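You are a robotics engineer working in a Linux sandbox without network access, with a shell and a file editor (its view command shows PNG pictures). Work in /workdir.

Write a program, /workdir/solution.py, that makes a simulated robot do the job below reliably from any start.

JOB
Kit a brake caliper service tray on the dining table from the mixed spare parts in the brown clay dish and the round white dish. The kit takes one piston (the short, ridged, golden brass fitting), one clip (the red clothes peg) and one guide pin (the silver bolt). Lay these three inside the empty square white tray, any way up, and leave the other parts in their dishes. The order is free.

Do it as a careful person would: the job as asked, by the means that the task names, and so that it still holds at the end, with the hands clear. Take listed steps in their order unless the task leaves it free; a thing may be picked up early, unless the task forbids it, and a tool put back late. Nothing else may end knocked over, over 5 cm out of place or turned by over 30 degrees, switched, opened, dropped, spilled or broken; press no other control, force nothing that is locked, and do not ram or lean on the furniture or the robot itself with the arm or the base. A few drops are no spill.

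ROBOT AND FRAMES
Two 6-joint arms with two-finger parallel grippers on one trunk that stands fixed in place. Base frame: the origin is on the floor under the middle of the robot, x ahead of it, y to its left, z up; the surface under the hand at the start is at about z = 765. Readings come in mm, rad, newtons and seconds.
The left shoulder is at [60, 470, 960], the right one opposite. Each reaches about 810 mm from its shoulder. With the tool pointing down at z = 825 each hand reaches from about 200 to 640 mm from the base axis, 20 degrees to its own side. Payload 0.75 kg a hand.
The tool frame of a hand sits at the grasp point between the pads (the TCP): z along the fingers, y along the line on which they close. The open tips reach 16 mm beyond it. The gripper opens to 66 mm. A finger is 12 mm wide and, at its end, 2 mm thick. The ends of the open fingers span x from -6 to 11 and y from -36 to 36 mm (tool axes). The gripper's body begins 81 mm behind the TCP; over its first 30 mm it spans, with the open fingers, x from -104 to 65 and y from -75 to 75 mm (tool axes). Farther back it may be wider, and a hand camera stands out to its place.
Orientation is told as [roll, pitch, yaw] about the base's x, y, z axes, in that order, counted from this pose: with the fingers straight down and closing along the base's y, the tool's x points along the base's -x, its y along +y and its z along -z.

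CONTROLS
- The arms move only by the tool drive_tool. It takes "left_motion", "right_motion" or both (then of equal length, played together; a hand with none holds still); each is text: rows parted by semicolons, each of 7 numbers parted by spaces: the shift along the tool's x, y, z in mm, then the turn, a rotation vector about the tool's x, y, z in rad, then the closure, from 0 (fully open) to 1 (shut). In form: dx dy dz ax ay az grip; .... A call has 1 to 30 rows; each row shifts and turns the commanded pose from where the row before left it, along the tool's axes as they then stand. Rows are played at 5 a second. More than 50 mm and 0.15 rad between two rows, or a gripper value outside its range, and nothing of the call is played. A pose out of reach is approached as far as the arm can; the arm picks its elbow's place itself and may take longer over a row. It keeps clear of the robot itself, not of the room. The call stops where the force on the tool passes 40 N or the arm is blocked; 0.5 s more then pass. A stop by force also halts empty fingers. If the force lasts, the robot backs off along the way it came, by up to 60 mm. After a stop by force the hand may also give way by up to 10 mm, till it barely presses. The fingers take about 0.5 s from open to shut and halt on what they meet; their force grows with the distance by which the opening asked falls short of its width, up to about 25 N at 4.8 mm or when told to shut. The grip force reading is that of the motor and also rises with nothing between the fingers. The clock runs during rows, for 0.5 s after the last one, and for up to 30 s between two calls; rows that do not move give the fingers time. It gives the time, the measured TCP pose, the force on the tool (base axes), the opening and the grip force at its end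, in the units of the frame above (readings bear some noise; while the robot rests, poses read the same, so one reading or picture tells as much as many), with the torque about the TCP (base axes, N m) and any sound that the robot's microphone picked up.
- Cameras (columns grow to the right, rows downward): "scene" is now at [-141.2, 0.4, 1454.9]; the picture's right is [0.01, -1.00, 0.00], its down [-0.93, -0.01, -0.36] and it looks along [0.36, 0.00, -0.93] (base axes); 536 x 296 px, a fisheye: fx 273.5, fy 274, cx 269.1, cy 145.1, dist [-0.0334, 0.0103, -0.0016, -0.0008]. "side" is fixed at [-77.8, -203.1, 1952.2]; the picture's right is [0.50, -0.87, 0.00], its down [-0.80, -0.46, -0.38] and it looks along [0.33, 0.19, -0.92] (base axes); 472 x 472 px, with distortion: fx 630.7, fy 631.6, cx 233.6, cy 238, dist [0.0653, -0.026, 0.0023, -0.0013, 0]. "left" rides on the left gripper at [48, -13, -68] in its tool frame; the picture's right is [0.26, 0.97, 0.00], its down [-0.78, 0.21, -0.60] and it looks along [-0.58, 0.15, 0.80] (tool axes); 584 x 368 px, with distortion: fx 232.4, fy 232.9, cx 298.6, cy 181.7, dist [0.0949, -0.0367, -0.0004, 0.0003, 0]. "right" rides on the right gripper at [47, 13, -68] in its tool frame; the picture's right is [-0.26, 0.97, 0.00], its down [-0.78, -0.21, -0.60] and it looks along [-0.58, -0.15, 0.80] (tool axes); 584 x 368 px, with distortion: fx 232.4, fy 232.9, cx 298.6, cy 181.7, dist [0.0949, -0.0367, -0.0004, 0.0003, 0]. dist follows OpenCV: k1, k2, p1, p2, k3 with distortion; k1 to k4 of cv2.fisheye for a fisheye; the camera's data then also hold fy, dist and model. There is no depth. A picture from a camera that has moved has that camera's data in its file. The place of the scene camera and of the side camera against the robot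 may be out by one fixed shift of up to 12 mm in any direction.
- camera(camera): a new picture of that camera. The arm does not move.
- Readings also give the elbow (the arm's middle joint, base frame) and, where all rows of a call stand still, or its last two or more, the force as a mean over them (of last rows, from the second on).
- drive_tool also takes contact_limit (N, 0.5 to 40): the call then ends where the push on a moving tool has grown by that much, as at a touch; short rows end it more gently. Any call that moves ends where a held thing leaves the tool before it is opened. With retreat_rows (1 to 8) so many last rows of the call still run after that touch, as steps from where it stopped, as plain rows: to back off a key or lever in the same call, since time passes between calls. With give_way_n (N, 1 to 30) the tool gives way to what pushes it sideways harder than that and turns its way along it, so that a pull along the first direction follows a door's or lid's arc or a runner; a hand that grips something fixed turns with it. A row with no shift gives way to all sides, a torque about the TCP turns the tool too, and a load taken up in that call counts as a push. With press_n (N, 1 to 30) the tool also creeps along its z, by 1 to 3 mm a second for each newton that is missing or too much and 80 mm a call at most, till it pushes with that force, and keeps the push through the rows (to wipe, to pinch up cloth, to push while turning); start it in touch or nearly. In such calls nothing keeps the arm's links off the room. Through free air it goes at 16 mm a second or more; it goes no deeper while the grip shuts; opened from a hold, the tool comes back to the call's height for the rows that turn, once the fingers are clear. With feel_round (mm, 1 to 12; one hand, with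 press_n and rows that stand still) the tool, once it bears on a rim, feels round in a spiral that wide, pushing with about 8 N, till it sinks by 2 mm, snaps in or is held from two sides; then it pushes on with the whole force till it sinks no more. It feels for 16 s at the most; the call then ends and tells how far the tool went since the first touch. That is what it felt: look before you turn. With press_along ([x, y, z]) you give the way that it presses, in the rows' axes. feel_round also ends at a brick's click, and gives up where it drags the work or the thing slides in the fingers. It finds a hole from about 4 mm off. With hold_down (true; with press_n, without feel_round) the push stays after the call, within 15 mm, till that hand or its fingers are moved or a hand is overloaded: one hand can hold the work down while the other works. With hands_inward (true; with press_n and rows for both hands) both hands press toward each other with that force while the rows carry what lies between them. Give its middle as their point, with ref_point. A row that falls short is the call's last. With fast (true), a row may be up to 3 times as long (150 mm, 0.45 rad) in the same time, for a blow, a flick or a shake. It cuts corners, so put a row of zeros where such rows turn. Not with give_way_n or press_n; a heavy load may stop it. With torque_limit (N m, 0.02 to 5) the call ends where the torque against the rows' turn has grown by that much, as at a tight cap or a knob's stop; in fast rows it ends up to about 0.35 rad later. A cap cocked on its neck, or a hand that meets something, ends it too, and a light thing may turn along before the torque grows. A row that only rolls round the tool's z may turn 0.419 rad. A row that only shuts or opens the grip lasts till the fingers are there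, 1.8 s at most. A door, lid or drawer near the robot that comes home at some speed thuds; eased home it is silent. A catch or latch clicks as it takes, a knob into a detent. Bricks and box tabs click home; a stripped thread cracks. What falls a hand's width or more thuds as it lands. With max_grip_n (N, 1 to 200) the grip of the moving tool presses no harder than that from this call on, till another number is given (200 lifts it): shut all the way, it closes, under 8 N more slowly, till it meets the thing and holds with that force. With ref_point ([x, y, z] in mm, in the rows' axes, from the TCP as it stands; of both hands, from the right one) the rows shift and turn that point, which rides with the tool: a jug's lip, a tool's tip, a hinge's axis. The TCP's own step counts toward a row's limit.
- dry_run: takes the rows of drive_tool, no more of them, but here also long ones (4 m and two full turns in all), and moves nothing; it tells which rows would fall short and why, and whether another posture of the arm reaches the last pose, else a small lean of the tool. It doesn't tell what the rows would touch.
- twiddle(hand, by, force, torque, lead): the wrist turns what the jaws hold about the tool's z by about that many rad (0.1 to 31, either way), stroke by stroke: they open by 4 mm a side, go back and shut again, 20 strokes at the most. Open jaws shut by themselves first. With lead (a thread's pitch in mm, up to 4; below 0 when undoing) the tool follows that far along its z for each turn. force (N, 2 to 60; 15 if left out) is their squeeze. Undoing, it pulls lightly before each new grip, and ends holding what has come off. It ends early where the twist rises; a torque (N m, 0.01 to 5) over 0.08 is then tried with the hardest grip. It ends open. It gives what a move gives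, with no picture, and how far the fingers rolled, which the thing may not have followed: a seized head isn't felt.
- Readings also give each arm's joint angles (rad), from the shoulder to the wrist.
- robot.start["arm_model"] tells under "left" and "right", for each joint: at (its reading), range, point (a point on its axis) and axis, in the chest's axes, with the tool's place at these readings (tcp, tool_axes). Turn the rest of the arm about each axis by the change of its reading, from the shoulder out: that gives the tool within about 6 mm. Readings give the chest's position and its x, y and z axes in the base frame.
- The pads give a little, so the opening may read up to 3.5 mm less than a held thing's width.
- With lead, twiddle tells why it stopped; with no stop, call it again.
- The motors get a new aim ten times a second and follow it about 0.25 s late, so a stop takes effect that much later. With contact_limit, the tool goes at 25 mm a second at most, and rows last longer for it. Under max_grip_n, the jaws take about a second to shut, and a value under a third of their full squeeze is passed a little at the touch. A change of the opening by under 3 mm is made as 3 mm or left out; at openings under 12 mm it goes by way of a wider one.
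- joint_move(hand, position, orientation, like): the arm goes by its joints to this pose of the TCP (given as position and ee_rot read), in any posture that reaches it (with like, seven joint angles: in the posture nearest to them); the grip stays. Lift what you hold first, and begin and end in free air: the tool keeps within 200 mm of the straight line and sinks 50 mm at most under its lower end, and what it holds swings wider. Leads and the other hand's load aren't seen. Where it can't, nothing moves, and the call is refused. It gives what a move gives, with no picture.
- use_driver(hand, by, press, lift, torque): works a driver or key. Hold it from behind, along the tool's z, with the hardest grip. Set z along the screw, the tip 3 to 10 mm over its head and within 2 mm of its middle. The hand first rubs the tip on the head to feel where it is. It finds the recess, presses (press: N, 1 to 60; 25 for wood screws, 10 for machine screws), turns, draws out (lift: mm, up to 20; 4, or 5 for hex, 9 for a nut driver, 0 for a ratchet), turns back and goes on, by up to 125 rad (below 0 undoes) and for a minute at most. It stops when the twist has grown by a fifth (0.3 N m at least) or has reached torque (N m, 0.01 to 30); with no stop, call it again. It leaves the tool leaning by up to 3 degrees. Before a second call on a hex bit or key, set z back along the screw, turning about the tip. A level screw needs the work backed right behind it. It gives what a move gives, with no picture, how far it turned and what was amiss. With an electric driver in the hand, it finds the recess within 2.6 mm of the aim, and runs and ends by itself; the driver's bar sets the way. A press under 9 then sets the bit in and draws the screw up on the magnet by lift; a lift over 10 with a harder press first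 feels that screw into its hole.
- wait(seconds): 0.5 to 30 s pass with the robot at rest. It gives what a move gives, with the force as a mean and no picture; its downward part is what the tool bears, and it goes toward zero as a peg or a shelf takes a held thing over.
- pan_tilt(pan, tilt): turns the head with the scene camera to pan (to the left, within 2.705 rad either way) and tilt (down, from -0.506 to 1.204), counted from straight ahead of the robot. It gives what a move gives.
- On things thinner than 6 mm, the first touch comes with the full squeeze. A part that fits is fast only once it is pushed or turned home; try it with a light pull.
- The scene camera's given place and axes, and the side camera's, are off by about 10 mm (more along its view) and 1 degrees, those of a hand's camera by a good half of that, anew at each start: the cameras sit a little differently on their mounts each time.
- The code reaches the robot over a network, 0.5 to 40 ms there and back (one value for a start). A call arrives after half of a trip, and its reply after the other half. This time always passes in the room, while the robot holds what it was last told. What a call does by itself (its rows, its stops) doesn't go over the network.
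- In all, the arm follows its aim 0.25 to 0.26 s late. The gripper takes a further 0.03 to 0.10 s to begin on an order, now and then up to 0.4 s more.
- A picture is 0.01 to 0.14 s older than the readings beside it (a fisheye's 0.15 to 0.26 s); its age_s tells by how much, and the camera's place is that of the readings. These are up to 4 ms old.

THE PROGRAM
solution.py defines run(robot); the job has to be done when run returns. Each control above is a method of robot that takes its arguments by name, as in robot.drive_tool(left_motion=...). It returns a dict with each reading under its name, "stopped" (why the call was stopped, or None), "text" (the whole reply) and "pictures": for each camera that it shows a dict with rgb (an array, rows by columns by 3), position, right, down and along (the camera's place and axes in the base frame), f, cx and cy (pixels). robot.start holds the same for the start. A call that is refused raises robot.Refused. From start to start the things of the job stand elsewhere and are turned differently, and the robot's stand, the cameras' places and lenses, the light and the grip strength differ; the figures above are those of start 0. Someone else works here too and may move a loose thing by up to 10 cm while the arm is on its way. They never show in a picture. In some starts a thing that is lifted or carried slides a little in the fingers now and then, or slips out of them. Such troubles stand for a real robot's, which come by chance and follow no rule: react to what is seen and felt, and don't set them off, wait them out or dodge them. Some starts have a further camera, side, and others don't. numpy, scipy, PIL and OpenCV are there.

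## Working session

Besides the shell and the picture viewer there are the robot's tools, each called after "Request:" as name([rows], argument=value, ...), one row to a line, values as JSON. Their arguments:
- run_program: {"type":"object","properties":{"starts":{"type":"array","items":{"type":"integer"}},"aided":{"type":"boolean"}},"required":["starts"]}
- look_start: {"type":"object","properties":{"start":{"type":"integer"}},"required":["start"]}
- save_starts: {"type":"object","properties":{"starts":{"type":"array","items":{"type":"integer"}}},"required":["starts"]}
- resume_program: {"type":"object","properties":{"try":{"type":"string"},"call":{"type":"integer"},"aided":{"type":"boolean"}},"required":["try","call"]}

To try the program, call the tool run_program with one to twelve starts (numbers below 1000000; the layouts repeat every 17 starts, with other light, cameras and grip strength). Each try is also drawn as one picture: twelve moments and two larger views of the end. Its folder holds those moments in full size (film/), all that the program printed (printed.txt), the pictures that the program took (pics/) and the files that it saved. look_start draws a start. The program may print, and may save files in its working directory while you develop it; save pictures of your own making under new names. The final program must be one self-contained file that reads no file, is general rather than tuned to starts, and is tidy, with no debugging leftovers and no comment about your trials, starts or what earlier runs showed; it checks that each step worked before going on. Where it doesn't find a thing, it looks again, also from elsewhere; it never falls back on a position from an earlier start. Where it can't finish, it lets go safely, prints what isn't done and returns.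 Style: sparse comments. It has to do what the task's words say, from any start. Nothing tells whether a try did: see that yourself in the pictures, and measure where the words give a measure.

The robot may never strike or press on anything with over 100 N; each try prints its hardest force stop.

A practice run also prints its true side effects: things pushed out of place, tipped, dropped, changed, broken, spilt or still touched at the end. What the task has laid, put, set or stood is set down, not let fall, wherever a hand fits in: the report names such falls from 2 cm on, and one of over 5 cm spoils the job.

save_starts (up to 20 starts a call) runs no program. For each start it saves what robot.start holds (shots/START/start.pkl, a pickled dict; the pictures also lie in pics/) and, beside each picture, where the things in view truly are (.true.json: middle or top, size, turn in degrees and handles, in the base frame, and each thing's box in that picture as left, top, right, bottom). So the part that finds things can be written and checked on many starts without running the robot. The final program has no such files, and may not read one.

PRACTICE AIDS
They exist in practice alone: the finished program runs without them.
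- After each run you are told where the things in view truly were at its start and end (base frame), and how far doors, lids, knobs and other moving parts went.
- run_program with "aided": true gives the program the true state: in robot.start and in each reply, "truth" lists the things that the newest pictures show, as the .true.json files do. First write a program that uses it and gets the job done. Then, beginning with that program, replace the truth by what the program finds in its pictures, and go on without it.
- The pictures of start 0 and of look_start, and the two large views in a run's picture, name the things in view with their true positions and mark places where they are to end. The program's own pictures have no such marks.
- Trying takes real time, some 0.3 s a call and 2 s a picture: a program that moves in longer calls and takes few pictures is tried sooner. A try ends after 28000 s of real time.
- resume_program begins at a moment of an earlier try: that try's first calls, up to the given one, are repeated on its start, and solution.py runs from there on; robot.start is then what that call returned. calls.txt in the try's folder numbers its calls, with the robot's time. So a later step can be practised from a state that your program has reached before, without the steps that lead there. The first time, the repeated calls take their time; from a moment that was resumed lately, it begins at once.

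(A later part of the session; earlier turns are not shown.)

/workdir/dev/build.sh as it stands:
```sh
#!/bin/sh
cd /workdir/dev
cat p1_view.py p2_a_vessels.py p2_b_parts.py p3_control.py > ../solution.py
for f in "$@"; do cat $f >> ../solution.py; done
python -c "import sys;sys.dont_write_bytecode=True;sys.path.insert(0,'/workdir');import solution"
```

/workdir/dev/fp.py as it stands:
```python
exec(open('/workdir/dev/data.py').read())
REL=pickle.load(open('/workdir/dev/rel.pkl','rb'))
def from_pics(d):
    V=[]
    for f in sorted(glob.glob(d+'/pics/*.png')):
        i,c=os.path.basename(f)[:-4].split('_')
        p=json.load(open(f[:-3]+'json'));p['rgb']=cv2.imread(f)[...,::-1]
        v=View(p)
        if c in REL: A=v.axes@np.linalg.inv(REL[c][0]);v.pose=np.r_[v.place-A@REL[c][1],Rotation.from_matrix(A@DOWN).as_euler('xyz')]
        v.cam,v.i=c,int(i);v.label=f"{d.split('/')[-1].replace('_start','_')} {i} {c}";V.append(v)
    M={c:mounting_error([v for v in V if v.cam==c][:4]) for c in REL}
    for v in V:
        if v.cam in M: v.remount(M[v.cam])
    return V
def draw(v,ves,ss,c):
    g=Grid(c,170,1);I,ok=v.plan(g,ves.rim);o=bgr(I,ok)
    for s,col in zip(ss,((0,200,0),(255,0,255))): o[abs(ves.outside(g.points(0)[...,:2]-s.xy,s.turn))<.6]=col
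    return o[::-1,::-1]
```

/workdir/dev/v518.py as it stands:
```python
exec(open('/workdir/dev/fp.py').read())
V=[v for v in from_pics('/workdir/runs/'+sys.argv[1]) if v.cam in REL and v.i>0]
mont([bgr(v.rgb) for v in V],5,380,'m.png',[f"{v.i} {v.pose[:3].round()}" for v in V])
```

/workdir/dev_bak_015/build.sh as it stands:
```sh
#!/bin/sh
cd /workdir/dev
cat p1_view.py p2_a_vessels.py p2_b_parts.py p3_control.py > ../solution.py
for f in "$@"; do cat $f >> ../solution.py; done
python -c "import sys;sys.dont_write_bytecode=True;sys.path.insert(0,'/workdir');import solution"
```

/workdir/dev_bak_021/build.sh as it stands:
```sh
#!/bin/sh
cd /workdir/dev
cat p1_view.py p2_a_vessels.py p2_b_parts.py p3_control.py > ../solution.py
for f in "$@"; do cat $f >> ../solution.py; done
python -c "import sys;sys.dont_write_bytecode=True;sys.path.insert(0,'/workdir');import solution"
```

Request:
run_program(starts=[518,612,613,614,616,617,619,620,622,623,626,628])

```text
start 518: the program ran to its end; ended at 234 s after 177 calls; force stops 0; side effects: none; picture: runs/027_start518/film.png
truly, at the start (base frame, mm): hose coupling middle [385.0, 389.0, 782.0], turned -90.0 degrees; enamel tray middle [370.0, 189.0, 776.0], turned -90.0 degrees; clothes peg middle [340.0, -11.0, 773.0], turned -90.0 degrees; coach bolt middle [405.0, -11.0, 777.0], turned -90.0 degrees; clothes peg jaw middle [340.0, -16.0, 781.0], turned to -0.0 degrees (shut 0.0, open 11.0); saucer dish middle [370.0, -11.0, 777.0], turned -90.0 degrees; hex nut middle [373.0, -51.0, 774.0], turned -90.0 degrees; basil plant middle [592.0, 37.0, 943.0], turned -82.0 degrees; clay casserole dish middle [410.0, 389.0, 787.0], turned -90.0 degrees; battery cell middle [440.0, 389.0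, 778.0], turned -90.0 degrees; plant saucer middle [595.0, 35.0, 774.0], turned -82.0 degrees
truly, at the end (base frame, mm): hose coupling middle [415.0, 201.0, 781.0], turned -88.0 degrees; enamel tray middle [370.0, 189.0, 776.0], turned -90.0 degrees; clothes peg middle [334.0, 179.0, 773.0], turned -87.0 degrees; coach bolt middle [371.0, 194.0, 777.0], turned -87.0 degrees; clay casserole dish middle [410.0, 389.0, 787.0], turned -90.0 degrees; battery cell middle [440.0, 389.0, 778.0], turned -90.0 degrees; clothes peg jaw middle [334.0, 174.0, 781.0], turned to -0.0 degrees (shut 0.0, open 11.0)
truly, parts that move: clothes peg jaw turns from 0 (shut) to 11 (open) degrees: -0 at the start, -0 to -0 on the way, -0 at the end
The piston, the clip and the guide pin lie in the tray.

start 612: the program ran to its end; ended at 180 s after 130 calls; force stops 0; side effects: none; picture: runs/027_start612/film.png
truly, at the start (base frame, mm): hose coupling middle [385.0, 180.0, 782.0], turned -90.0 degrees; enamel tray middle [362.0, -14.0, 777.0], turned -7.0 degrees; clothes peg middle [340.0, -220.0, 773.0], turned -90.0 degrees; coach bolt middle [405.0, -220.0, 777.0], turned -90.0 degrees; clay casserole dish middle [410.0, 180.0, 787.0], turned -90.0 degrees; battery cell middle [440.0, 180.0, 778.0], turned -90.0 degrees; basil plant middle [592.0, -173.0, 943.0], turned -82.0 degrees; hex nut middle [373.0, -260.0, 774.0], turned -90.0 degrees; clothes peg jaw middle [340.0, -225.0, 781.0], turned to -0.0 degrees (shut 0.0, open 11.0); saucer dish middle [370.0, -220.0, 777.0], turned -90.0 degrees; plant saucer middle [595.0, -175.0, 774.0], turned -82.0 degrees
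truly, at the end (base frame, mm): hose coupling middle [405.0, -13.0, 781.0], turned -100.0 degrees; enamel tray middle [362.0, -14.0, 777.0], turned -7.0 degrees; clothes peg middle [326.0, -29.0, 774.0], turned -99.0 degrees; coach bolt middle [362.0, -27.0, 778.0], turned -98.0 degrees; hex nut middle [372.0, -260.0, 774.0], turned -90.0 degrees; saucer dish middle [369.0, -220.0, 777.0], turned -90.0 degrees; clay casserole dish middle [411.0, 181.0, 787.0], turned -90.0 degrees; battery cell middle [441.0, 181.0, 778.0], turned -90.0 degrees; basil plant middle [592.0, -173.0, 943.0], turned -82.0 degrees
truly, parts that move: clothes peg jaw turns from 0 (shut) to 11 (open) degrees: -0 at the start, -0 to -0 on the way, -0 at the end
The piston, the clip and the guide pin lie in the tray.

start 613: the program ran to its end; ended at 187 s after 141 calls; force stops 0; side effects: none; picture: runs/027_start613/film.png
truly, at the start (base frame, mm): hose coupling middle [547.0, 250.0, 782.0], turned -90.0 degrees; enamel tray middle [530.0, 62.0, 776.0], turned 93.0 degrees; clothes peg middle [502.0, -150.0, 773.0], turned -90.0 degrees; coach bolt middle [567.0, -150.0, 777.0], turned -90.0 degrees; clay casserole dish middle [572.0, 250.0, 787.0], turned -90.0 degrees; clothes peg jaw middle [502.0, -155.0, 781.0], turned to -0.0 degrees (shut 0.0, open 11.0); battery cell middle [602.0, 250.0, 778.0], turned -90.0 degrees; saucer dish middle [532.0, -150.0, 777.0], turned -90.0 degrees; hex nut middle [535.0, -190.0, 774.0], turned -90.0 degrees; woven tablecloth middle [703.0, 277.0, 717.0], its own corners [[128.0, 974.0, 464.0], [230.0, -577.0, 532.0], [1236.0, -541.0, 530.0], [1203.0, 1015.0, 472.0]], 63% lying open
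truly, at the end (base frame, mm): hose coupling middle [573.0, 73.0, 781.0], turned -84.0 degrees; enamel tray middle [531.0, 62.0, 776.0], turned 93.0 degrees; clothes peg middle [495.0, 52.0, 773.0], turned -90.0 degrees; coach bolt middle [531.0, 52.0, 777.0], turned -92.0 degrees; clay casserole dish middle [572.0, 250.0, 787.0], turned -90.0 degrees; hex nut middle [535.0, -190.0, 774.0], turned -90.0 degrees; battery cell middle [602.0, 250.0, 778.0], turned -90.0 degrees
truly, parts that move: clothes peg jaw turns from 0 (shut) to 11 (open) degrees: -0 at the start, -0 to -0 on the way, -0 at the end
The piston, the clip and the guide pin lie in the tray.

start 614: the program ran to its end; ended at 183 s after 135 calls; force stops 0; side effects: none; picture: runs/027_start614/film.png
truly, at the start (base frame, mm): hose coupling middle [385.0, 286.0, 782.0], turned -90.0 degrees; enamel tray middle [363.0, 90.0, 776.0], turned -174.0 degrees; clothes peg middle [340.0, -114.0, 773.0], turned -90.0 degrees; coach bolt middle [405.0, -114.0, 777.0], turned -90.0 degrees; clothes peg jaw middle [340.0, -119.0, 781.0], turned to -0.0 degrees (shut 0.0, open 11.0); saucer dish middle [370.0, -114.0, 777.0], turned -90.0 degrees; hex nut middle [373.0, -154.0, 774.0], turned -90.0 degrees; basil plant middle [592.0, -66.0, 943.0], turned -82.0 degrees; clay casserole dish middle [410.0, 286.0, 787.0], turned -90.0 degrees; battery cell middle [440.0, 286.0, 778.0], turned -90.0 degrees; plant saucer middle [595.0, -68.0, 774.0], turned -82.0 degrees
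truly, at the end (base frame, mm): hose coupling middle [406.0, 105.0, 781.0], turned -84.0 degrees; enamel tray middle [363.0, 90.0, 776.0], turned -173.0 degrees; clothes peg middle [333.0, 88.0, 773.0], turned -82.0 degrees; coach bolt middle [366.0, 89.0, 777.0], turned -82.0 degrees; clay casserole dish middle [410.0, 286.0, 787.0], turned -91.0 degrees; battery cell middle [440.0, 286.0, 778.0], turned -91.0 degrees; hex nut middle [373.0, -155.0, 774.0], turned -90.0 degrees; saucer dish middle [370.0, -115.0, 777.0], turned -90.0 degrees; clothes peg jaw middle [334.0, 83.0, 781.0], turned to -0.0 degrees (shut 0.0, open 11.0)
truly, parts that move: clothes peg jaw turns from 0 (shut) to 11 (open) degrees: -0 at the start, -0 to -0 on the way, -0 at the end
The piston, the clip and the guide pin lie in the tray.

start 616: the program ran to its end; ended at 172 s after 125 calls; force stops 0; side effects: none; picture: runs/027_start616/film.png
truly, at the start (base frame, mm): hose coupling middle [385.0, 347.0, 782.0], turned -90.0 degrees; enamel tray middle [370.0, 147.0, 776.0], turned -90.0 degrees; clothes peg middle [340.0, -53.0, 773.0], turned -90.0 degrees; coach bolt middle [405.0, -53.0, 777.0], turned -90.0 degrees; clothes peg jaw middle [340.0, -58.0, 781.0], turned to -0.0 degrees (shut 0.0, open 11.0); saucer dish middle [370.0, -53.0, 777.0], turned -90.0 degrees; hex nut middle [373.0, -93.0, 774.0], turned -90.0 degrees; clay casserole dish middle [410.0, 347.0, 787.0], turned -90.0 degrees; basil plant middle [592.0, -5.0, 943.0], turned -82.0 degrees; battery cell middle [440.0, 347.0, 778.0], turned -90.0 degrees; plant saucer middle [595.0, -7.0, 774.0], turned -82.0 degrees
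truly, at the end (base frame, mm): hose coupling middle [412.0, 160.0, 781.0], turned -90.0 degrees; enamel tray middle [370.0, 147.0, 776.0], turned -90.0 degrees; clothes peg middle [330.0, 146.0, 773.0], turned -90.0 degrees; coach bolt middle [368.0, 153.0, 777.0], turned -89.0 degrees; clay casserole dish middle [409.0, 347.0, 787.0], turned -90.0 degrees; battery cell middle [439.0, 347.0, 778.0], turned -90.0 degrees; clothes peg jaw middle [330.0, 140.0, 781.0], turned to -0.0 degrees (shut 0.0, open 11.0); hex nut middle [373.0, -93.0, 774.0], turned -90.0 degrees
truly, parts that move: clothes peg jaw turns from 0 (shut) to 11 (open) degrees: -0 at the start, -0 to -0 on the way, -0 at the end
The piston, the clip and the guide pin lie in the tray.

start 617: the program ran to its end; ended at 155 s after 123 calls; force stops 0; side effects: none; picture: runs/027_start617/film.png
truly, at the start (base frame, mm): hose coupling middle [385.0, 380.0, 782.0], turned -90.0 degrees; enamel tray middle [370.0, 180.0, 776.0], turned -90.0 degrees; clothes peg middle [340.0, -20.0, 773.0], turned -90.0 degrees; coach bolt middle [405.0, -20.0, 777.0], turned -90.0 degrees; clay casserole dish middle [410.0, 380.0, 787.0], turned -90.0 degrees; battery cell middle [440.0, 380.0, 778.0], turned -90.0 degrees; clothes peg jaw middle [340.0, -25.0, 781.0], turned to -0.0 degrees (shut 0.0, open 11.0); hex nut middle [373.0, -60.0, 774.0], turned -90.0 degrees; saucer dish middle [370.0, -20.0, 777.0], turned -90.0 degrees; basil plant middle [592.0, 27.0, 943.0], turned -82.0 degrees; plant saucer middle [595.0, 25.0, 774.0], turned -82.0 degrees; woven tablecloth middle [703.0, 277.0, 717.0], its own corners [[128.0, 974.0, 464.0], [230.0, -577.0, 532.0], [1236.0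, -541.0, 530.0], [1203.0, 1015.0, 472.0]], 63% lying open
truly, at the end (base frame, mm): hose coupling middle [416.0, 180.0, 781.0], turned -90.0 degrees; enamel tray middle [370.0, 180.0, 776.0], turned -90.0 degrees; clothes peg middle [335.0, 171.0, 773.0], turned -90.0 degrees; coach bolt middle [379.0, 179.0, 777.0], turned -90.0 degrees; clay casserole dish middle [408.0, 381.0, 787.0], turned -90.0 degrees; battery cell middle [439.0, 381.0, 778.0], turned -90.0 degrees; clothes peg jaw middle [335.0, 166.0, 781.0], turned to -0.0 degrees (shut 0.0, open 11.0)
truly, parts that move: clothes peg jaw turns from 0 (shut) to 11 (open) degrees: -0 at the start, -0 to -0 on the way, -0 at the end
The piston, the clip and the guide pin lie in the tray.

start 619: the program ran to its end; ended at 178 s after 128 calls; force stops 0; side effects: none; picture: runs/027_start619/film.png
truly, at the start (base frame, mm): hose coupling middle [385.0, 127.0, 782.0], turned -90.0 degrees; enamel tray middle [370.0, -73.0, 776.0], turned -90.0 degrees; coach bolt middle [405.0, -273.0, 777.0], turned -90.0 degrees; basil plant middle [592.0, -226.0, 943.0], turned -82.0 degrees; clay casserole dish middle [410.0, 127.0, 787.0], turned -90.0 degrees; hex nut middle [373.0, -313.0, 774.0], turned -90.0 degrees; saucer dish middle [370.0, -273.0, 777.0], turned -90.0 degrees; clothes peg jaw middle [340.0, -278.0, 781.0], turned to -0.0 degrees (shut 0.0, open 11.0); battery cell middle [440.0, 127.0, 778.0], turned -90.0 degrees; plant saucer middle [595.0, -228.0, 774.0], turned -82.0 degrees
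truly, at the end (base frame, mm): hose coupling middle [410.0, -55.0, 781.0], turned -87.0 degrees; enamel tray middle [370.0, -71.0, 776.0], turned -90.0 degrees; clothes peg middle [334.0, -77.0, 773.0], turned -89.0 degrees; coach bolt middle [367.0, -78.0, 777.0], turned -89.0 degrees; hex nut middle [372.0, -313.0, 774.0], turned -90.0 degrees; saucer dish middle [369.0, -273.0, 777.0], turned -90.0 degrees; basil plant middle [591.0, -227.0, 943.0], turned -82.0 degrees; clay casserole dish middle [408.0, 128.0, 787.0], turned -91.0 degrees; battery cell middle [438.0, 128.0, 778.0], turned -91.0 degrees; clothes peg jaw middle [334.0, -82.0, 781.0], turned to -0.0 degrees (shut 0.0, open 11.0)
truly, parts that move: clothes peg jaw turns from 0 (shut) to 11 (open) degrees: -0 at the start, -0 to -0 on the way, -0 at the end
The piston, the clip and the guide pin lie in the tray.

start 620: the program ran to its end; ended at 162 s after 123 calls; force stops 0; side effects: none; picture: runs/027_start620/film.png
truly, at the start (base frame, mm): hose coupling middle [385.0, 389.0, 782.0], turned -90.0 degrees; enamel tray middle [370.0, 189.0, 776.0], turned -90.0 degrees; clothes peg middle [340.0, -11.0, 773.0], turned -90.0 degrees; coach bolt middle [405.0, -11.0, 777.0], turned -90.0 degrees; clothes peg jaw middle [340.0, -16.0, 781.0], turned to -0.0 degrees (shut 0.0, open 11.0); saucer dish middle [370.0, -11.0, 777.0], turned -90.0 degrees; clay casserole dish middle [410.0, 389.0, 787.0], turned -90.0 degrees; hex nut middle [373.0, -51.0, 774.0], turned -90.0 degrees; battery cell middle [440.0, 389.0, 778.0], turned -90.0 degrees; basil plant middle [592.0, 37.0, 943.0], turned -82.0 degrees; plant saucer middle [595.0, 35.0, 774.0], turned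 -82.0 degrees
truly, at the end (base frame, mm): hose coupling middle [416.0, 201.0, 781.0], turned -90.0 degrees; enamel tray middle [370.0, 189.0, 776.0], turned -90.0 degrees; clothes peg middle [332.0, 186.0, 773.0], turned -87.0 degrees; coach bolt middle [372.0, 200.0, 777.0], turned -88.0 degrees; clay casserole dish middle [408.0, 389.0, 787.0], turned -90.0 degrees; battery cell middle [438.0, 389.0, 778.0], turned -90.0 degrees; clothes peg jaw middle [332.0, 181.0, 781.0], turned to -0.0 degrees (shut 0.0, open 11.0)
truly, parts that move: clothes peg jaw turns from 0 (shut) to 11 (open) degrees: -0 at the start, -0 to -0 on the way, -0 at the end
The piston, the clip and the guide pin lie in the tray.

start 622: the program ran to its end; ended at 183 s after 135 calls; force stops 0; side effects: none; picture: runs/027_start622/film.png
truly, at the start (base frame, mm): hose coupling middle [501.0, 250.0, 782.0], turned -90.0 degrees; enamel tray middle [486.0, 50.0, 776.0], turned -90.0 degrees; clothes peg middle [456.0, -150.0, 773.0], turned -90.0 degrees; coach bolt middle [521.0, -150.0, 777.0], turned -90.0 degrees; clothes peg jaw middle [456.0, -155.0, 781.0], turned to -0.0 degrees (shut 0.0, open 11.0); saucer dish middle [486.0, -150.0, 777.0], turned -90.0 degrees; hex nut middle [489.0, -190.0, 774.0], turned -90.0 degrees; clay casserole dish middle [526.0, 250.0, 787.0], turned -90.0 degrees; battery cell middle [556.0, 250.0, 778.0], turned -90.0 degrees; basil plant middle [707.0, -103.0, 943.0], turned -82.0 degrees
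truly, at the end (base frame, mm): hose coupling middle [536.0, 69.0, 781.0], turned -91.0 degrees; enamel tray middle [486.0, 50.0, 776.0], turned -90.0 degrees; clothes peg middle [456.0, 46.0, 773.0], turned -94.0 degrees; coach bolt middle [502.0, 52.0, 777.0], turned -96.0 degrees; clay casserole dish middle [527.0, 250.0, 787.0], turned -90.0 degrees; hex nut middle [489.0, -190.0, 774.0], turned -90.0 degrees; battery cell middle [557.0, 251.0, 778.0], turned -90.0 degrees; saucer dish middle [486.0, -150.0, 777.0], turned -90.0 degrees
truly, parts that move: clothes peg jaw turns from 0 (shut) to 11 (open) degrees: -0 at the start, -0 to -0 on the way, -0 at the end
The piston, the clip and the guide pin lie in the tray.

start 623: the program ran to its end; ended at 160 s after 122 calls; force stops 0; side effects: none; picture: runs/027_start623/film.png
truly, at the start (base frame, mm): hose coupling middle [385.0, 92.0, 782.0], turned -90.0 degrees; enamel tray middle [370.0, -108.0, 776.0], turned -90.0 degrees; clothes peg middle [340.0, -308.0, 773.0], turned -90.0 degrees; coach bolt middle [405.0, -308.0, 777.0], turned -90.0 degrees; clay casserole dish middle [410.0, 92.0, 787.0], turned -90.0 degrees; battery cell middle [440.0, 92.0, 778.0], turned -90.0 degrees; clothes peg jaw middle [340.0, -313.0, 781.0], turned to -0.0 degrees (shut 0.0, open 11.0); hex nut middle [373.0, -348.0, 774.0], turned -90.0 degrees; saucer dish middle [370.0, -308.0, 777.0], turned -90.0 degrees; basil plant middle [592.0, -261.0, 943.0], turned -82.0 degrees; plant saucer middle [595.0, -263.0, 774.0], turned -82.0 degrees
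truly, at the end (base frame, mm): hose coupling middle [416.0, -101.0, 781.0], turned -91.0 degrees; enamel tray middle [370.0, -108.0, 776.0], turned -90.0 degrees; clothes peg middle [333.0, -118.0, 773.0], turned -91.0 degrees; coach bolt middle [372.0, -115.0, 777.0], turned -92.0 degrees; hex nut middle [372.0, -349.0, 774.0], turned -90.0 degrees; saucer dish middle [369.0, -309.0, 777.0], turned -90.0 degrees; basil plant middle [591.0, -262.0, 943.0], turned -81.0 degrees; clothes peg jaw middle [333.0, -123.0, 781.0], turned to -0.0 degrees (shut 0.0, open 11.0); plant saucer middle [594.0, -264.0, 774.0], turned -82.0 degrees; clay casserole dish middle [404.0, 90.0, 787.0], turned -86.0 degrees
truly, parts that move: clothes peg jaw turns from 0 (shut) to 11 (open) degrees: -0 at the start, -0 to -0 on the way, -0 at the end
The piston, the clip and the guide pin lie in the tray.

start 626: the program ran to its end; ended at 160 s after 123 calls; force stops 0; side effects: none; picture: runs/027_start626/film.png
truly, at the start (base frame, mm): hose coupling middle [385.0, 346.0, 782.0], turned -90.0 degrees; enamel tray middle [370.0, 146.0, 776.0], turned -90.0 degrees; clothes peg middle [340.0, -54.0, 773.0], turned -90.0 degrees; coach bolt middle [405.0, -54.0, 777.0], turned -90.0 degrees; clothes peg jaw middle [340.0, -59.0, 781.0], turned to -0.0 degrees (shut 0.0, open 11.0); saucer dish middle [370.0, -54.0, 777.0], turned -90.0 degrees; hex nut middle [373.0, -94.0, 774.0], turned -90.0 degrees; clay casserole dish middle [410.0, 346.0, 787.0], turned -90.0 degrees; battery cell middle [440.0, 346.0, 778.0], turned -90.0 degrees; basil plant middle [592.0, -7.0, 943.0], turned -82.0 degrees; plant saucer middle [595.0, -9.0, 774.0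], turned -82.0 degrees; woven tablecloth middle [703.0, 277.0, 717.0], its own corners [[128.0, 974.0, 464.0], [230.0, -577.0, 532.0], [1236.0, -541.0, 530.0], [1203.0, 1015.0, 472.0]], 63% lying open
truly, at the end (base frame, mm): hose coupling middle [398.0, 151.0, 781.0], turned -89.0 degrees; enamel tray middle [370.0, 147.0, 776.0], turned -91.0 degrees; clothes peg middle [310.0, 139.0, 773.0], turned -91.0 degrees; coach bolt middle [348.0, 144.0, 777.0], turned -91.0 degrees; clay casserole dish middle [410.0, 346.0, 787.0], turned -90.0 degrees; battery cell middle [440.0, 346.0, 778.0], turned -90.0 degrees; clothes peg jaw middle [310.0, 134.0, 781.0], turned to -0.0 degrees (shut 0.0, open 11.0); hex nut middle [373.0, -94.0, 774.0], turned -90.0 degrees
truly, parts that move: clothes peg jaw turns from 0 (shut) to 11 (open) degrees: -0 at the start, -0 to -0 on the way, -0 at the end
The piston, the clip and the guide pin lie in the tray.

start 628: the program ran to its end; ended at 207 s after 156 calls; force stops 0; side effects: none; picture: runs/027_start628/film.png
truly, at the start (base frame, mm): hose coupling middle [483.0, 250.0, 782.0], turned -90.0 degrees; enamel tray middle [468.0, 50.0, 776.0], turned -90.0 degrees; clothes peg middle [438.0, -150.0, 773.0], turned -90.0 degrees; coach bolt middle [503.0, -150.0, 777.0], turned -90.0 degrees; clay casserole dish middle [508.0, 250.0, 787.0], turned -90.0 degrees; clothes peg jaw middle [438.0, -155.0, 781.0], turned to -0.0 degrees (shut 0.0, open 11.0); battery cell middle [538.0, 250.0, 778.0], turned -90.0 degrees; saucer dish middle [468.0, -150.0, 777.0], turned -90.0 degrees; hex nut middle [471.0, -190.0, 774.0], turned -90.0 degrees; basil plant middle [690.0, -103.0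, 943.0], turned -82.0 degrees
truly, at the end (base frame, mm): hose coupling middle [517.0, 64.0, 781.0], turned -91.0 degrees; enamel tray middle [468.0, 50.0, 776.0], turned -90.0 degrees; clothes peg middle [437.0, 44.0, 773.0], turned -88.0 degrees; coach bolt middle [476.0, 42.0, 777.0], turned -90.0 degrees; clay casserole dish middle [507.0, 250.0, 787.0], turned -90.0 degrees; battery cell middle [537.0, 250.0, 778.0], turned -90.0 degrees; hex nut middle [472.0, -189.0, 774.0], turned -89.0 degrees; saucer dish middle [469.0, -149.0, 777.0], turned -89.0 degrees
truly, parts that move: clothes peg jaw turns from 0 (shut) to 11 (open) degrees: -0 at the start, -0 to -0 on the way, -0 at the end
The piston, the clip and the guide pin lie in the tray.
```

```bash
cd /workdir/runs; for s in 628 518; do awk '{printf "%s", substr($4,1,1)}' 027_start$s/calls.txt; echo; done; cd /workdir/dev; sed -i 's/,5,380,/,6,280,/' v518.py; python v518.py 027_start628
```

```text
ddpwccdcdccdcdcdcdddddddddcdddcddddddddddddcdcdccdcdcdccdcdcdcdddddddcdddcdddddddddddddcdcdccdcdcdcdddddddddddddcdcdccdcdcdcdddddddcdddcdddddddddddddcdcdccd
ddpwccdcdccdcdcdcddddddddcddcdddddddddddcdcdccdcdcdcdddcdcdddddddddddcddddcdddddddddddddcdcdccdcdcdcdddccdcdccdcdcdcdcdcdcdccdcdccdcdcdcdddcdcddddddddddcdddcdddddddddddddcdcdccd
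```

View /workdir/dev/m.png

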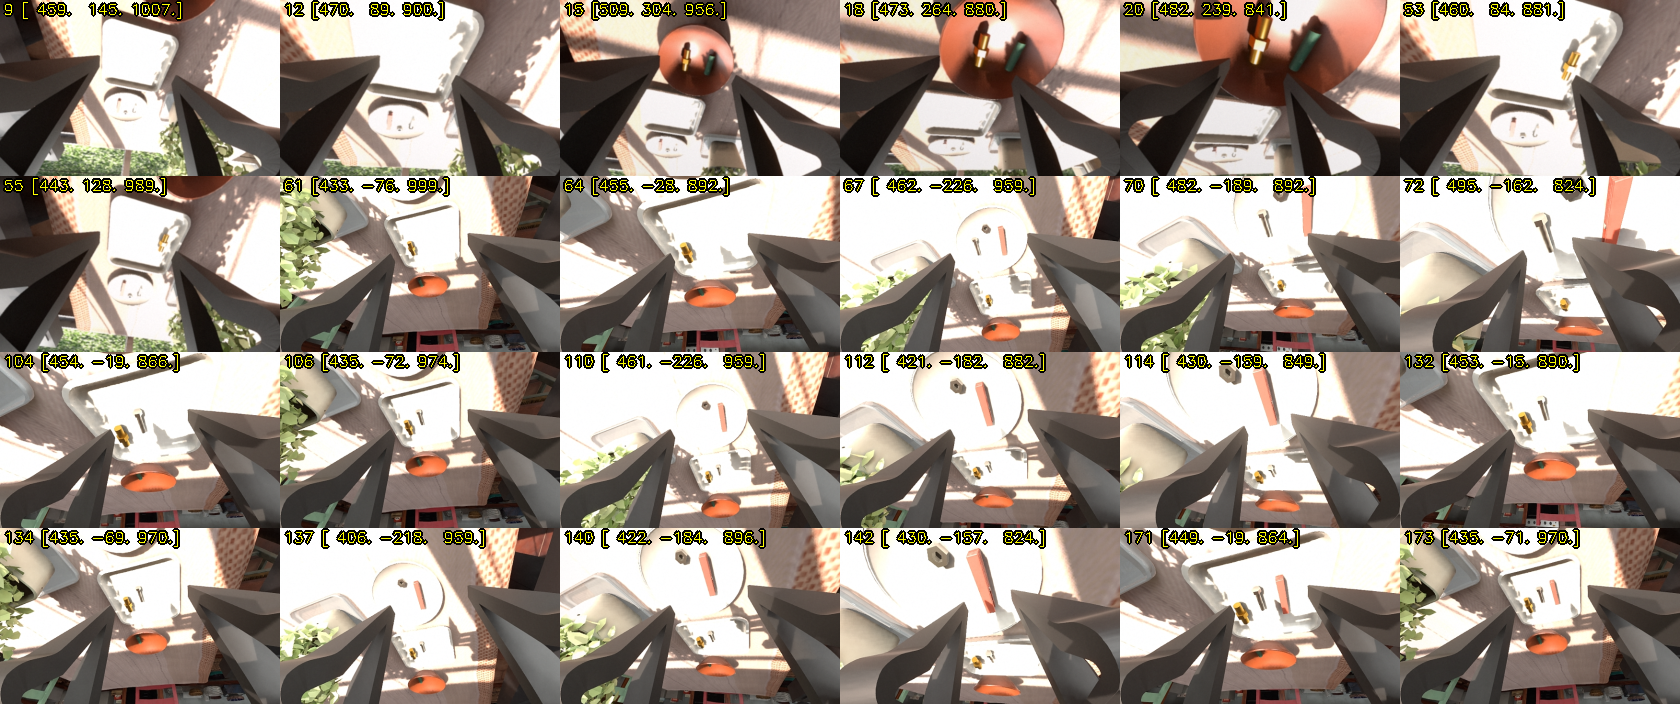

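```bash
cd /workdir/dev; cp ../solution.py solution_027.txt; ./build.sh debug_tail.py; sed -n 97,114p ../runs/027_start628/calls.txt | tr '\n' ';'
```

```text
97 134.6 s camera;98 136.1 s drive_tool;99 136.2 s camera;100 137.4 s drive_tool;101 138.3 s drive_tool;102 139.2 s drive_tool;103 140.1 s drive_tool;104 141.0 s drive_tool;105 141.8 s drive_tool;106 142.5 s drive_tool;107 143.4 s drive_tool;108 144.3 s drive_tool;109 145.2 s drive_tool;110 146.1 s drive_tool;111 146.8 s drive_tool;112 148.0 s drive_tool;113 148.0 s camera;114 151.3 s drive_tool;
```

Request:
run_program(starts=[628], aided=true)

```text
start 628: the program ran to its end; ended at 216 s after 163 calls; force stops 0; side effects: none; picture: runs/028_start628/film.png
truly, at the start (base frame, mm): hose coupling middle [483.0, 250.0, 782.0], turned -90.0 degrees; enamel tray middle [468.0, 50.0, 776.0], turned -90.0 degrees; clothes peg middle [438.0, -150.0, 773.0], turned -90.0 degrees; coach bolt middle [503.0, -150.0, 777.0], turned -90.0 degrees; clay casserole dish middle [508.0, 250.0, 787.0], turned -90.0 degrees; clothes peg jaw middle [438.0, -155.0, 781.0], turned to -0.0 degrees (shut 0.0, open 11.0); battery cell middle [538.0, 250.0, 778.0], turned -90.0 degrees; saucer dish middle [468.0, -150.0, 777.0], turned -90.0 degrees; hex nut middle [471.0, -190.0, 774.0], turned -90.0 degrees; basil plant middle [690.0, -103.0, 943.0], turned -82.0 degrees
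truly, at the end (base frame, mm): hose coupling middle [517.0, 63.0, 781.0], turned -91.0 degrees; enamel tray middle [468.0, 50.0, 776.0], turned -90.0 degrees; clothes peg middle [432.0, 43.0, 773.0], turned -89.0 degrees; coach bolt middle [476.0, 43.0, 777.0], turned -91.0 degrees; clay casserole dish middle [506.0, 250.0, 787.0], turned -91.0 degrees; battery cell middle [536.0, 250.0, 778.0], turned -91.0 degrees; hex nut middle [473.0, -190.0, 774.0], turned -90.0 degrees; saucer dish middle [472.0, -149.0, 777.0], turned -91.0 degrees
truly, parts that move: clothes peg jaw turns from 0 (shut) to 11 (open) degrees: -0 at the start, -0 to -0 on the way, -0 at the end
SETBACK 115 pick the fingers did not close on it
The piston, the clip and the guide pin lie in the tray.
```

```bash
cd /workdir; cp dev/solution_027.txt solution.py; grep -E "^(9[89]|10[0-9]|11[0-3]|12[5-9]|13[0-6]) " runs/028_start628/notes.txt | grep -v find_vessel | cut -c1-160
```

```text
98     right 6 rows at [ 458.3 -224.8  957.9    1.7    0.3   90.1] bias [ 1.6 -2.7 12.6] F [18.8, 11.4, 0.5] w 66.0
99 find_part( clip <488,-162 0d s0.00 f770> 130) -> <434,-147 89d s0.97 f770> 
99 resting_level(clip <434,-147 89d s0.97 f770> {tray:<463,52 0d s0.70 f770> white dish:<488,-162 0d s0.47 f770>}) -> 776.0 
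99 choose_arm( clip <434,-147 89d s0.97 f776>) -> False 
99 search( clip) -> <434,-147 89d s0.97 f776> 
99 plan_grip(clip <434,-147 89d s0.97 f776> {tray:<463,52 0d s0.70 f770> white dish:<488,-162 0d s0.47 f770>}) -> G[0. 0.] ends=False o30 l778.8 
100     right 4 rows at [ 420.8 -181.9  883.2   -4.4   -8.8   88.6] bias [-0.7  1.7 10.1] F [14.3, 10.2, -2.7] w 66.0
101 find_part( clip <434,-147 89d s0.97 f776> 30) -> <434,-154 87d s0.95 f776> 
102     right 4 rows at [ 428.1 -158.8  848.6   -5.8  -10.    87.5] bias [ 3.5  1.  -4.3] F [-9.5, -9.4, 3.0] w 40.0
103 find_part( clip <434,-154 87d s0.95 f776> 22) -> <434,-154 87d s0.80 f776> 
103 approach( clip <434,-147 89d s0.97 f776> 30) -> (<434,-154 87d s0.80 f776> [ 433.2 -153.8  788.2   -6.   -10.    87.1]) 
104     right 2 rows at [ 434.2 -152.5  840.4   -5.7  -10.2   87.2] bias [ 2.5 -0.3 -4.1] F [-10.9, -8.9, 3.2] w 30.0
105     right 2 rows at [ 435.9 -151.   833.3   -6.1  -10.6   87.1] bias [ 0.1 -2.7 -7. ] F [1.6, 2.1, 6.2] w 30.0
106     right 2 rows at [ 435.  -153.6  824.1   -6.   -10.6   87.1] bias [-0.9 -2.1 -7.8] F [1.1, 1.6, 6.5] w 30.0
107     right 2 rows at [ 434.6 -154.   813.3   -6.   -10.6   87. ] bias [-1.8 -1.8 -7. ] F [1.5, 1.9, 6.6] w 30.0
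108     right 2 rows at [ 434.4 -154.1  805.5   -6.   -10.7   86.9] bias [-2.5 -1.5 -6.5] F [1.7, 1.2, 6.4] w 30.0
109     right 1 rows at [ 434.2 -153.9  801.8   -6.   -10.6   86.8] bias [-3.2 -1.5 -6.8] F [2.4, 1.2, 5.8] w 30.0
110     right 1 rows at [ 433.1 -153.9  798.8   -6.1  -10.7   86.9] bias [-2.7 -1.4 -5.6] F [2.1, 0.9, 7.0] w 30.0
110 lower(right [ 433.2 -153.8  800.    -6.   -10.    87.1]) -> -1.2 
111     right 1 rows at [ 432.7 -152.6  799.    -6.3  -10.5   87.1] bias [-2.3 -2.7 -5.8] F [1.1, -1.1, 5.9] w 0.0
112     right 1 rows at [ 431.8 -152.   799.    -6.1  -10.8   87. ] bias [-1.4 -3.3 -5.8] F [1.8, 1.1, 5.7] w 12.0
113     right 2 rows at [ 432.5 -152.9  804.2   -5.3   -9.6   87.1] bias [2.4 1.5 5. ] F [-7.2, -5.4, -2.7] w 12.0
125     right 4 rows at [ 425.3 -182.9  893.8   -6.2  -10.4   87.3] bias [-1.4  0.7 -5.9] F [1.0, 1.4, 4.8] w 66.0
126 find_part( clip <438,-150 87d s0.97 f771> 30) -> <441,-150 87d s0.96 f771> 
127     right 6 rows at [ 434.9 -155.8  825.6   -5.6  -10.    86.9] bias [ 2.8  1.4 -2.8] F [-10.5, -10.3, 3.9] w 40.0
128 find_part( clip <441,-150 87d s0.96 f771> 22) -> <442,-151 86d s0.86 f771> 
128 approach( clip <438,-150 87d s0.97 f771> 30) -> (<442,-151 86d s0.86 f771> [ 440.9 -150.8  782.7   -6.   -10.    86.2]) 
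129     right 2 rows at [ 442.5 -149.8  817.5   -5.7  -10.2   86.3] bias [ 1.2  0.5 -2.7] F [-12.4, -9.9, 1.4] w 30.0
130     right 2 rows at [ 443.7 -149.   809.5   -5.8  -10.3   86.1] bias [-1.2 -1.  -4.7] F [-4.3, -3.5, 5.6] w 30.0
131     right 2 rows at [ 443.5 -149.4  801.2   -6.   -10.4   86. ] bias [-2.9 -1.9 -6.4] F [1.6, 1.6, 6.0] w 30.0
132     right 1 rows at [ 441.  -150.6  796.3   -6.   -10.4   86. ] bias [-2.3 -1.6 -6.1] F [3.1, 0.4, 6.1] w 30.0
133     right 1 rows at [ 440.9 -150.8  791.8   -6.   -10.4   85.9] bias [-2.2 -1.5 -5.6] F [2.3, 0.9, 5.8] w 30.0
134     right 1 rows at [ 440.4 -151.   790.1   -5.9  -10.3   86. ] bias [-1.7 -1.3 -5. ] F [-1.5, -2.1, 5.3] w 30.0
134 lower(right [ 440.9 -150.8  790.7   -6.   -10.    86.2]) -> -0.6 
135     right 1 rows at [ 441.  -150.4  789.7   -6.1  -10.5   86. ] bias [-2.3 -1.9 -4.6] F [2.6, 1.3, 5.5] w 10.3
136     right 2 rows at [ 440.1 -150.8  794.3   -5.    -9.6   85.9] bias [3.2 2.3 6.8] F [-7.0, -5.8, -1.7] w 10.3
136 pick( clip <438,-150 87d s0.97 f771>) -> . 
```

```bash
cd /workdir; cmp solution.py runs/027_start628/solution.py && echo same as tested; grep -c "pickle\|truth\|_LOG\|open(" solution.py; tail -8 solution.py
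```

```text
same as tested
0


def run(robot):
    job = Job(robot)
    try:
        job.work()
    finally:
        job.finish()
```

Request:
run_program(starts=[615,618,621,624,625,627])

```text
start 615: the program ran to its end; ended at 180 s after 135 calls; force stops 0; side effects: none; picture: runs/029_start615/film.png
truly, at the start (base frame, mm): hose coupling middle [434.0, 250.0, 782.0], turned -90.0 degrees; enamel tray middle [419.0, 50.0, 776.0], turned -90.0 degrees; clothes peg middle [389.0, -150.0, 773.0], turned -90.0 degrees; coach bolt middle [454.0, -150.0, 777.0], turned -90.0 degrees; clothes peg jaw middle [389.0, -155.0, 781.0], turned to -0.0 degrees (shut 0.0, open 11.0); saucer dish middle [419.0, -150.0, 777.0], turned -90.0 degrees; hex nut middle [422.0, -190.0, 774.0], turned -90.0 degrees; basil plant middle [641.0, -103.0, 943.0], turned -82.0 degrees; plant saucer middle [644.0, -105.0, 774.0], turned -82.0 degrees; clay casserole dish middle [459.0, 250.0, 787.0], turned -90.0 degrees; battery cell middle [489.0, 250.0, 778.0], turned -90.0 degrees
truly, at the end (base frame, mm): hose coupling middle [455.0, 61.0, 781.0], turned -90.0 degrees; enamel tray middle [415.0, 49.0, 776.0], turned -90.0 degrees; clothes peg middle [376.0, 52.0, 773.0], turned -91.0 degrees; coach bolt middle [414.0, 51.0, 777.0], turned -92.0 degrees; clay casserole dish middle [459.0, 250.0, 787.0], turned -90.0 degrees; battery cell middle [489.0, 250.0, 778.0], turned -90.0 degrees; hex nut middle [423.0, -192.0, 774.0], turned -91.0 degrees; saucer dish middle [421.0, -153.0, 777.0], turned -91.0 degrees
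truly, parts that move: clothes peg jaw turns from 0 (shut) to 11 (open) degrees: -0 at the start, -0 to -0 on the way, -0 at the end
The piston, the clip and the guide pin lie in the tray.

start 618: the program ran to its end; ended at 176 s after 129 calls; force stops 0; side effects: none; picture: runs/029_start618/film.png
truly, at the start (base frame, mm): hose coupling middle [385.0, 283.0, 782.0], turned -90.0 degrees; enamel tray middle [370.0, 83.0, 776.0], turned -90.0 degrees; clothes peg middle [340.0, -117.0, 773.0], turned -90.0 degrees; coach bolt middle [405.0, -117.0, 777.0], turned -90.0 degrees; clay casserole dish middle [410.0, 283.0, 787.0], turned -90.0 degrees; battery cell middle [440.0, 283.0, 778.0], turned -90.0 degrees; clothes peg jaw middle [340.0, -122.0, 781.0], turned to -0.0 degrees (shut 0.0, open 11.0); saucer dish middle [370.0, -117.0, 777.0], turned -90.0 degrees; hex nut middle [373.0, -157.0, 774.0], turned -90.0 degrees; basil plant middle [592.0, -70.0, 943.0], turned -82.0 degrees; plant saucer middle [595.0, -72.0, 774.0], turned -82.0 degrees; woven tablecloth middle [703.0, 277.0, 717.0], its own corners [[128.0, 973.0, 464.0], [230.0, -577.0, 532.0], [1236.0, -541.0, 530.0], [1203.0, 1015.0, 472.0]], 63% lying open
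truly, at the end (base frame, mm): hose coupling middle [410.0, 92.0, 781.0], turned -90.0 degrees; enamel tray middle [370.0, 83.0, 776.0], turned -90.0 degrees; clothes peg middle [315.0, 62.0, 773.0], turned -91.0 degrees; coach bolt middle [358.0, 60.0, 777.0], turned -91.0 degrees; clay casserole dish middle [410.0, 284.0, 787.0], turned -90.0 degrees; battery cell middle [440.0, 284.0, 778.0], turned -90.0 degrees; hex nut middle [373.0, -157.0, 774.0], turned -90.0 degrees; saucer dish middle [369.0, -117.0, 777.0], turned -90.0 degrees
truly, parts that move: clothes peg jaw turns from 0 (shut) to 11 (open) degrees: -0 at the start, -0 to -0 on the way, -0 at the end
The piston, the clip and the guide pin lie in the tray.

start 621: the program ran to its end; ended at 178 s after 129 calls; force stops 0; side effects: none; picture: runs/029_start621/film.png
truly, at the start (base frame, mm): hose coupling middle [385.0, 212.0, 782.0], turned -90.0 degrees; enamel tray middle [370.0, 12.0, 776.0], turned -90.0 degrees; clothes peg middle [340.0, -188.0, 773.0], turned -90.0 degrees; coach bolt middle [405.0, -188.0, 777.0], turned -90.0 degrees; clothes peg jaw middle [340.0, -193.0, 781.0], turned to -0.0 degrees (shut 0.0, open 11.0); clay casserole dish middle [410.0, 212.0, 787.0], turned -90.0 degrees; saucer dish middle [370.0, -188.0, 777.0], turned -90.0 degrees; hex nut middle [373.0, -228.0, 774.0], turned -90.0 degrees; battery cell middle [440.0, 212.0, 778.0], turned -90.0 degrees; basil plant middle [592.0, -141.0, 943.0], turned -82.0 degrees; plant saucer middle [595.0, -143.0, 774.0], turned -82.0 degrees
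truly, at the end (base frame, mm): hose coupling middle [416.0, 36.0, 781.0], turned -91.0 degrees; enamel tray middle [370.0, 12.0, 776.0], turned -90.0 degrees; clothes peg middle [335.0, 2.0, 773.0], turned -89.0 degrees; coach bolt middle [377.0, 4.0, 777.0], turned -89.0 degrees; hex nut middle [373.0, -229.0, 774.0], turned -89.0 degrees; clay casserole dish middle [409.0, 212.0, 787.0], turned -90.0 degrees; saucer dish middle [369.0, -189.0, 777.0], turned -89.0 degrees; battery cell middle [439.0, 212.0, 778.0], turned -90.0 degrees
truly, parts that move: clothes peg jaw turns from 0 (shut) to 11 (open) degrees: -0 at the start, -0 to -0 on the way, -0 at the end
The piston, the clip and the guide pin lie in the tray.

start 624: the program ran to its end; ended at 179 s after 132 calls; force stops 0; side effects: none; picture: runs/029_start624/film.png
truly, at the start (base frame, mm): hose coupling middle [385.0, 204.0, 782.0], turned -90.0 degrees; enamel tray middle [370.0, 4.0, 776.0], turned -90.0 degrees; clothes peg middle [340.0, -196.0, 773.0], turned -90.0 degrees; coach bolt middle [405.0, -196.0, 777.0], turned -90.0 degrees; clothes peg jaw middle [340.0, -201.0, 781.0], turned to -0.0 degrees (shut 0.0, open 11.0); hex nut middle [373.0, -236.0, 774.0], turned -90.0 degrees; saucer dish middle [370.0, -196.0, 777.0], turned -90.0 degrees; basil plant middle [592.0, -148.0, 943.0], turned -82.0 degrees; clay casserole dish middle [410.0, 204.0, 787.0], turned -90.0 degrees; battery cell middle [440.0, 204.0, 778.0], turned -90.0 degrees; plant saucer middle [595.0, -150.0, 774.0], turned -82.0 degrees
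truly, at the end (base frame, mm): hose coupling middle [406.0, 11.0, 781.0], turned -89.0 degrees; enamel tray middle [370.0, 4.0, 776.0], turned -90.0 degrees; clothes peg middle [324.0, -3.0, 773.0], turned -90.0 degrees; coach bolt middle [362.0, 2.0, 777.0], turned -91.0 degrees; hex nut middle [373.0, -236.0, 774.0], turned -90.0 degrees; saucer dish middle [370.0, -196.0, 777.0], turned -90.0 degrees; clay casserole dish middle [408.0, 203.0, 787.0], turned -89.0 degrees; battery cell middle [438.0, 204.0, 778.0], turned -89.0 degrees
truly, parts that move: clothes peg jaw turns from 0 (shut) to 11 (open) degrees: -0 at the start, -0 to -0 on the way, -0 at the end
The piston, the clip and the guide pin lie in the tray.

start 625: the program ran to its end; ended at 178 s after 128 calls; force stops 0; side effects: none; picture: runs/029_start625/film.png
truly, at the start (base frame, mm): hose coupling middle [385.0, 146.0, 782.0], turned -90.0 degrees; enamel tray middle [370.0, -54.0, 776.0], turned -90.0 degrees; clothes peg middle [340.0, -254.0, 773.0], turned -90.0 degrees; coach bolt middle [405.0, -254.0, 777.0], turned -90.0 degrees; clothes peg jaw middle [340.0, -259.0, 781.0], turned to -0.0 degrees (shut 0.0, open 11.0); hex nut middle [373.0, -294.0, 774.0], turned -90.0 degrees; saucer dish middle [370.0, -254.0, 777.0], turned -90.0 degrees; basil plant middle [592.0, -206.0, 943.0], turned -82.0 degrees; clay casserole dish middle [410.0, 146.0, 787.0], turned -90.0 degrees; battery cell middle [440.0, 146.0, 778.0], turned -90.0 degrees; plant saucer middle [595.0, -208.0, 774.0], turned -82.0 degrees
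truly, at the end (base frame, mm): hose coupling middle [416.0, -37.0, 781.0], turned -89.0 degrees; enamel tray middle [370.0, -54.0, 776.0], turned -90.0 degrees; clothes peg middle [333.0, -58.0, 773.0], turned -90.0 degrees; coach bolt middle [370.0, -53.0, 777.0], turned -90.0 degrees; hex nut middle [372.0, -294.0, 774.0], turned -90.0 degrees; saucer dish middle [369.0, -255.0, 777.0], turned -90.0 degrees; clay casserole dish middle [407.0, 148.0, 787.0], turned -90.0 degrees; battery cell middle [437.0, 148.0, 778.0], turned -90.0 degrees; basil plant middle [592.0, -206.0, 943.0], turned -82.0 degrees
truly, parts that move: clothes peg jaw turns from 0 (shut) to 11 (open) degrees: -0 at the start, -0 to -0 on the way, -0 at the end
The piston, the clip and the guide pin lie in the tray.

start 627: the program ran to its end; ended at 179 s after 128 calls; force stops 0; side effects: none; picture: runs/029_start627/film.png
truly, at the start (base frame, mm): hose coupling middle [385.0, 177.0, 782.0], turned -90.0 degrees; enamel tray middle [370.0, -23.0, 776.0], turned -90.0 degrees; clothes peg middle [340.0, -223.0, 773.0], turned -90.0 degrees; coach bolt middle [405.0, -223.0, 777.0], turned -90.0 degrees; clothes peg jaw middle [340.0, -228.0, 781.0], turned to -0.0 degrees (shut 0.0, open 11.0); saucer dish middle [370.0, -223.0, 777.0], turned -90.0 degrees; hex nut middle [373.0, -263.0, 774.0], turned -90.0 degrees; basil plant middle [592.0, -176.0, 943.0], turned -82.0 degrees; clay casserole dish middle [410.0, 177.0, 787.0], turned -90.0 degrees; battery cell middle [440.0, 177.0, 778.0], turned -90.0 degrees; plant saucer middle [595.0, -178.0, 774.0], turned -82.0 degrees
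truly, at the end (base frame, mm): hose coupling middle [409.0, -5.0, 781.0], turned -90.0 degrees; enamel tray middle [370.0, -23.0, 776.0], turned -90.0 degrees; clothes peg middle [320.0, -23.0, 773.0], turned -89.0 degrees; coach bolt middle [361.0, -22.0, 777.0], turned -89.0 degrees; hex nut middle [374.0, -263.0, 774.0], turned -90.0 degrees; saucer dish middle [370.0, -223.0, 777.0], turned -90.0 degrees; clay casserole dish middle [411.0, 178.0, 787.0], turned -90.0 degrees; battery cell middle [441.0, 178.0, 778.0], turned -90.0 degrees; basil plant middle [592.0, -176.0, 943.0], turned -82.0 degrees
truly, parts that move: clothes peg jaw turns from 0 (shut) to 11 (open) degrees: -0 at the start, -0 to -0 on the way, -0 at the end
The piston, the clip and the guide pin lie in the tray.
```

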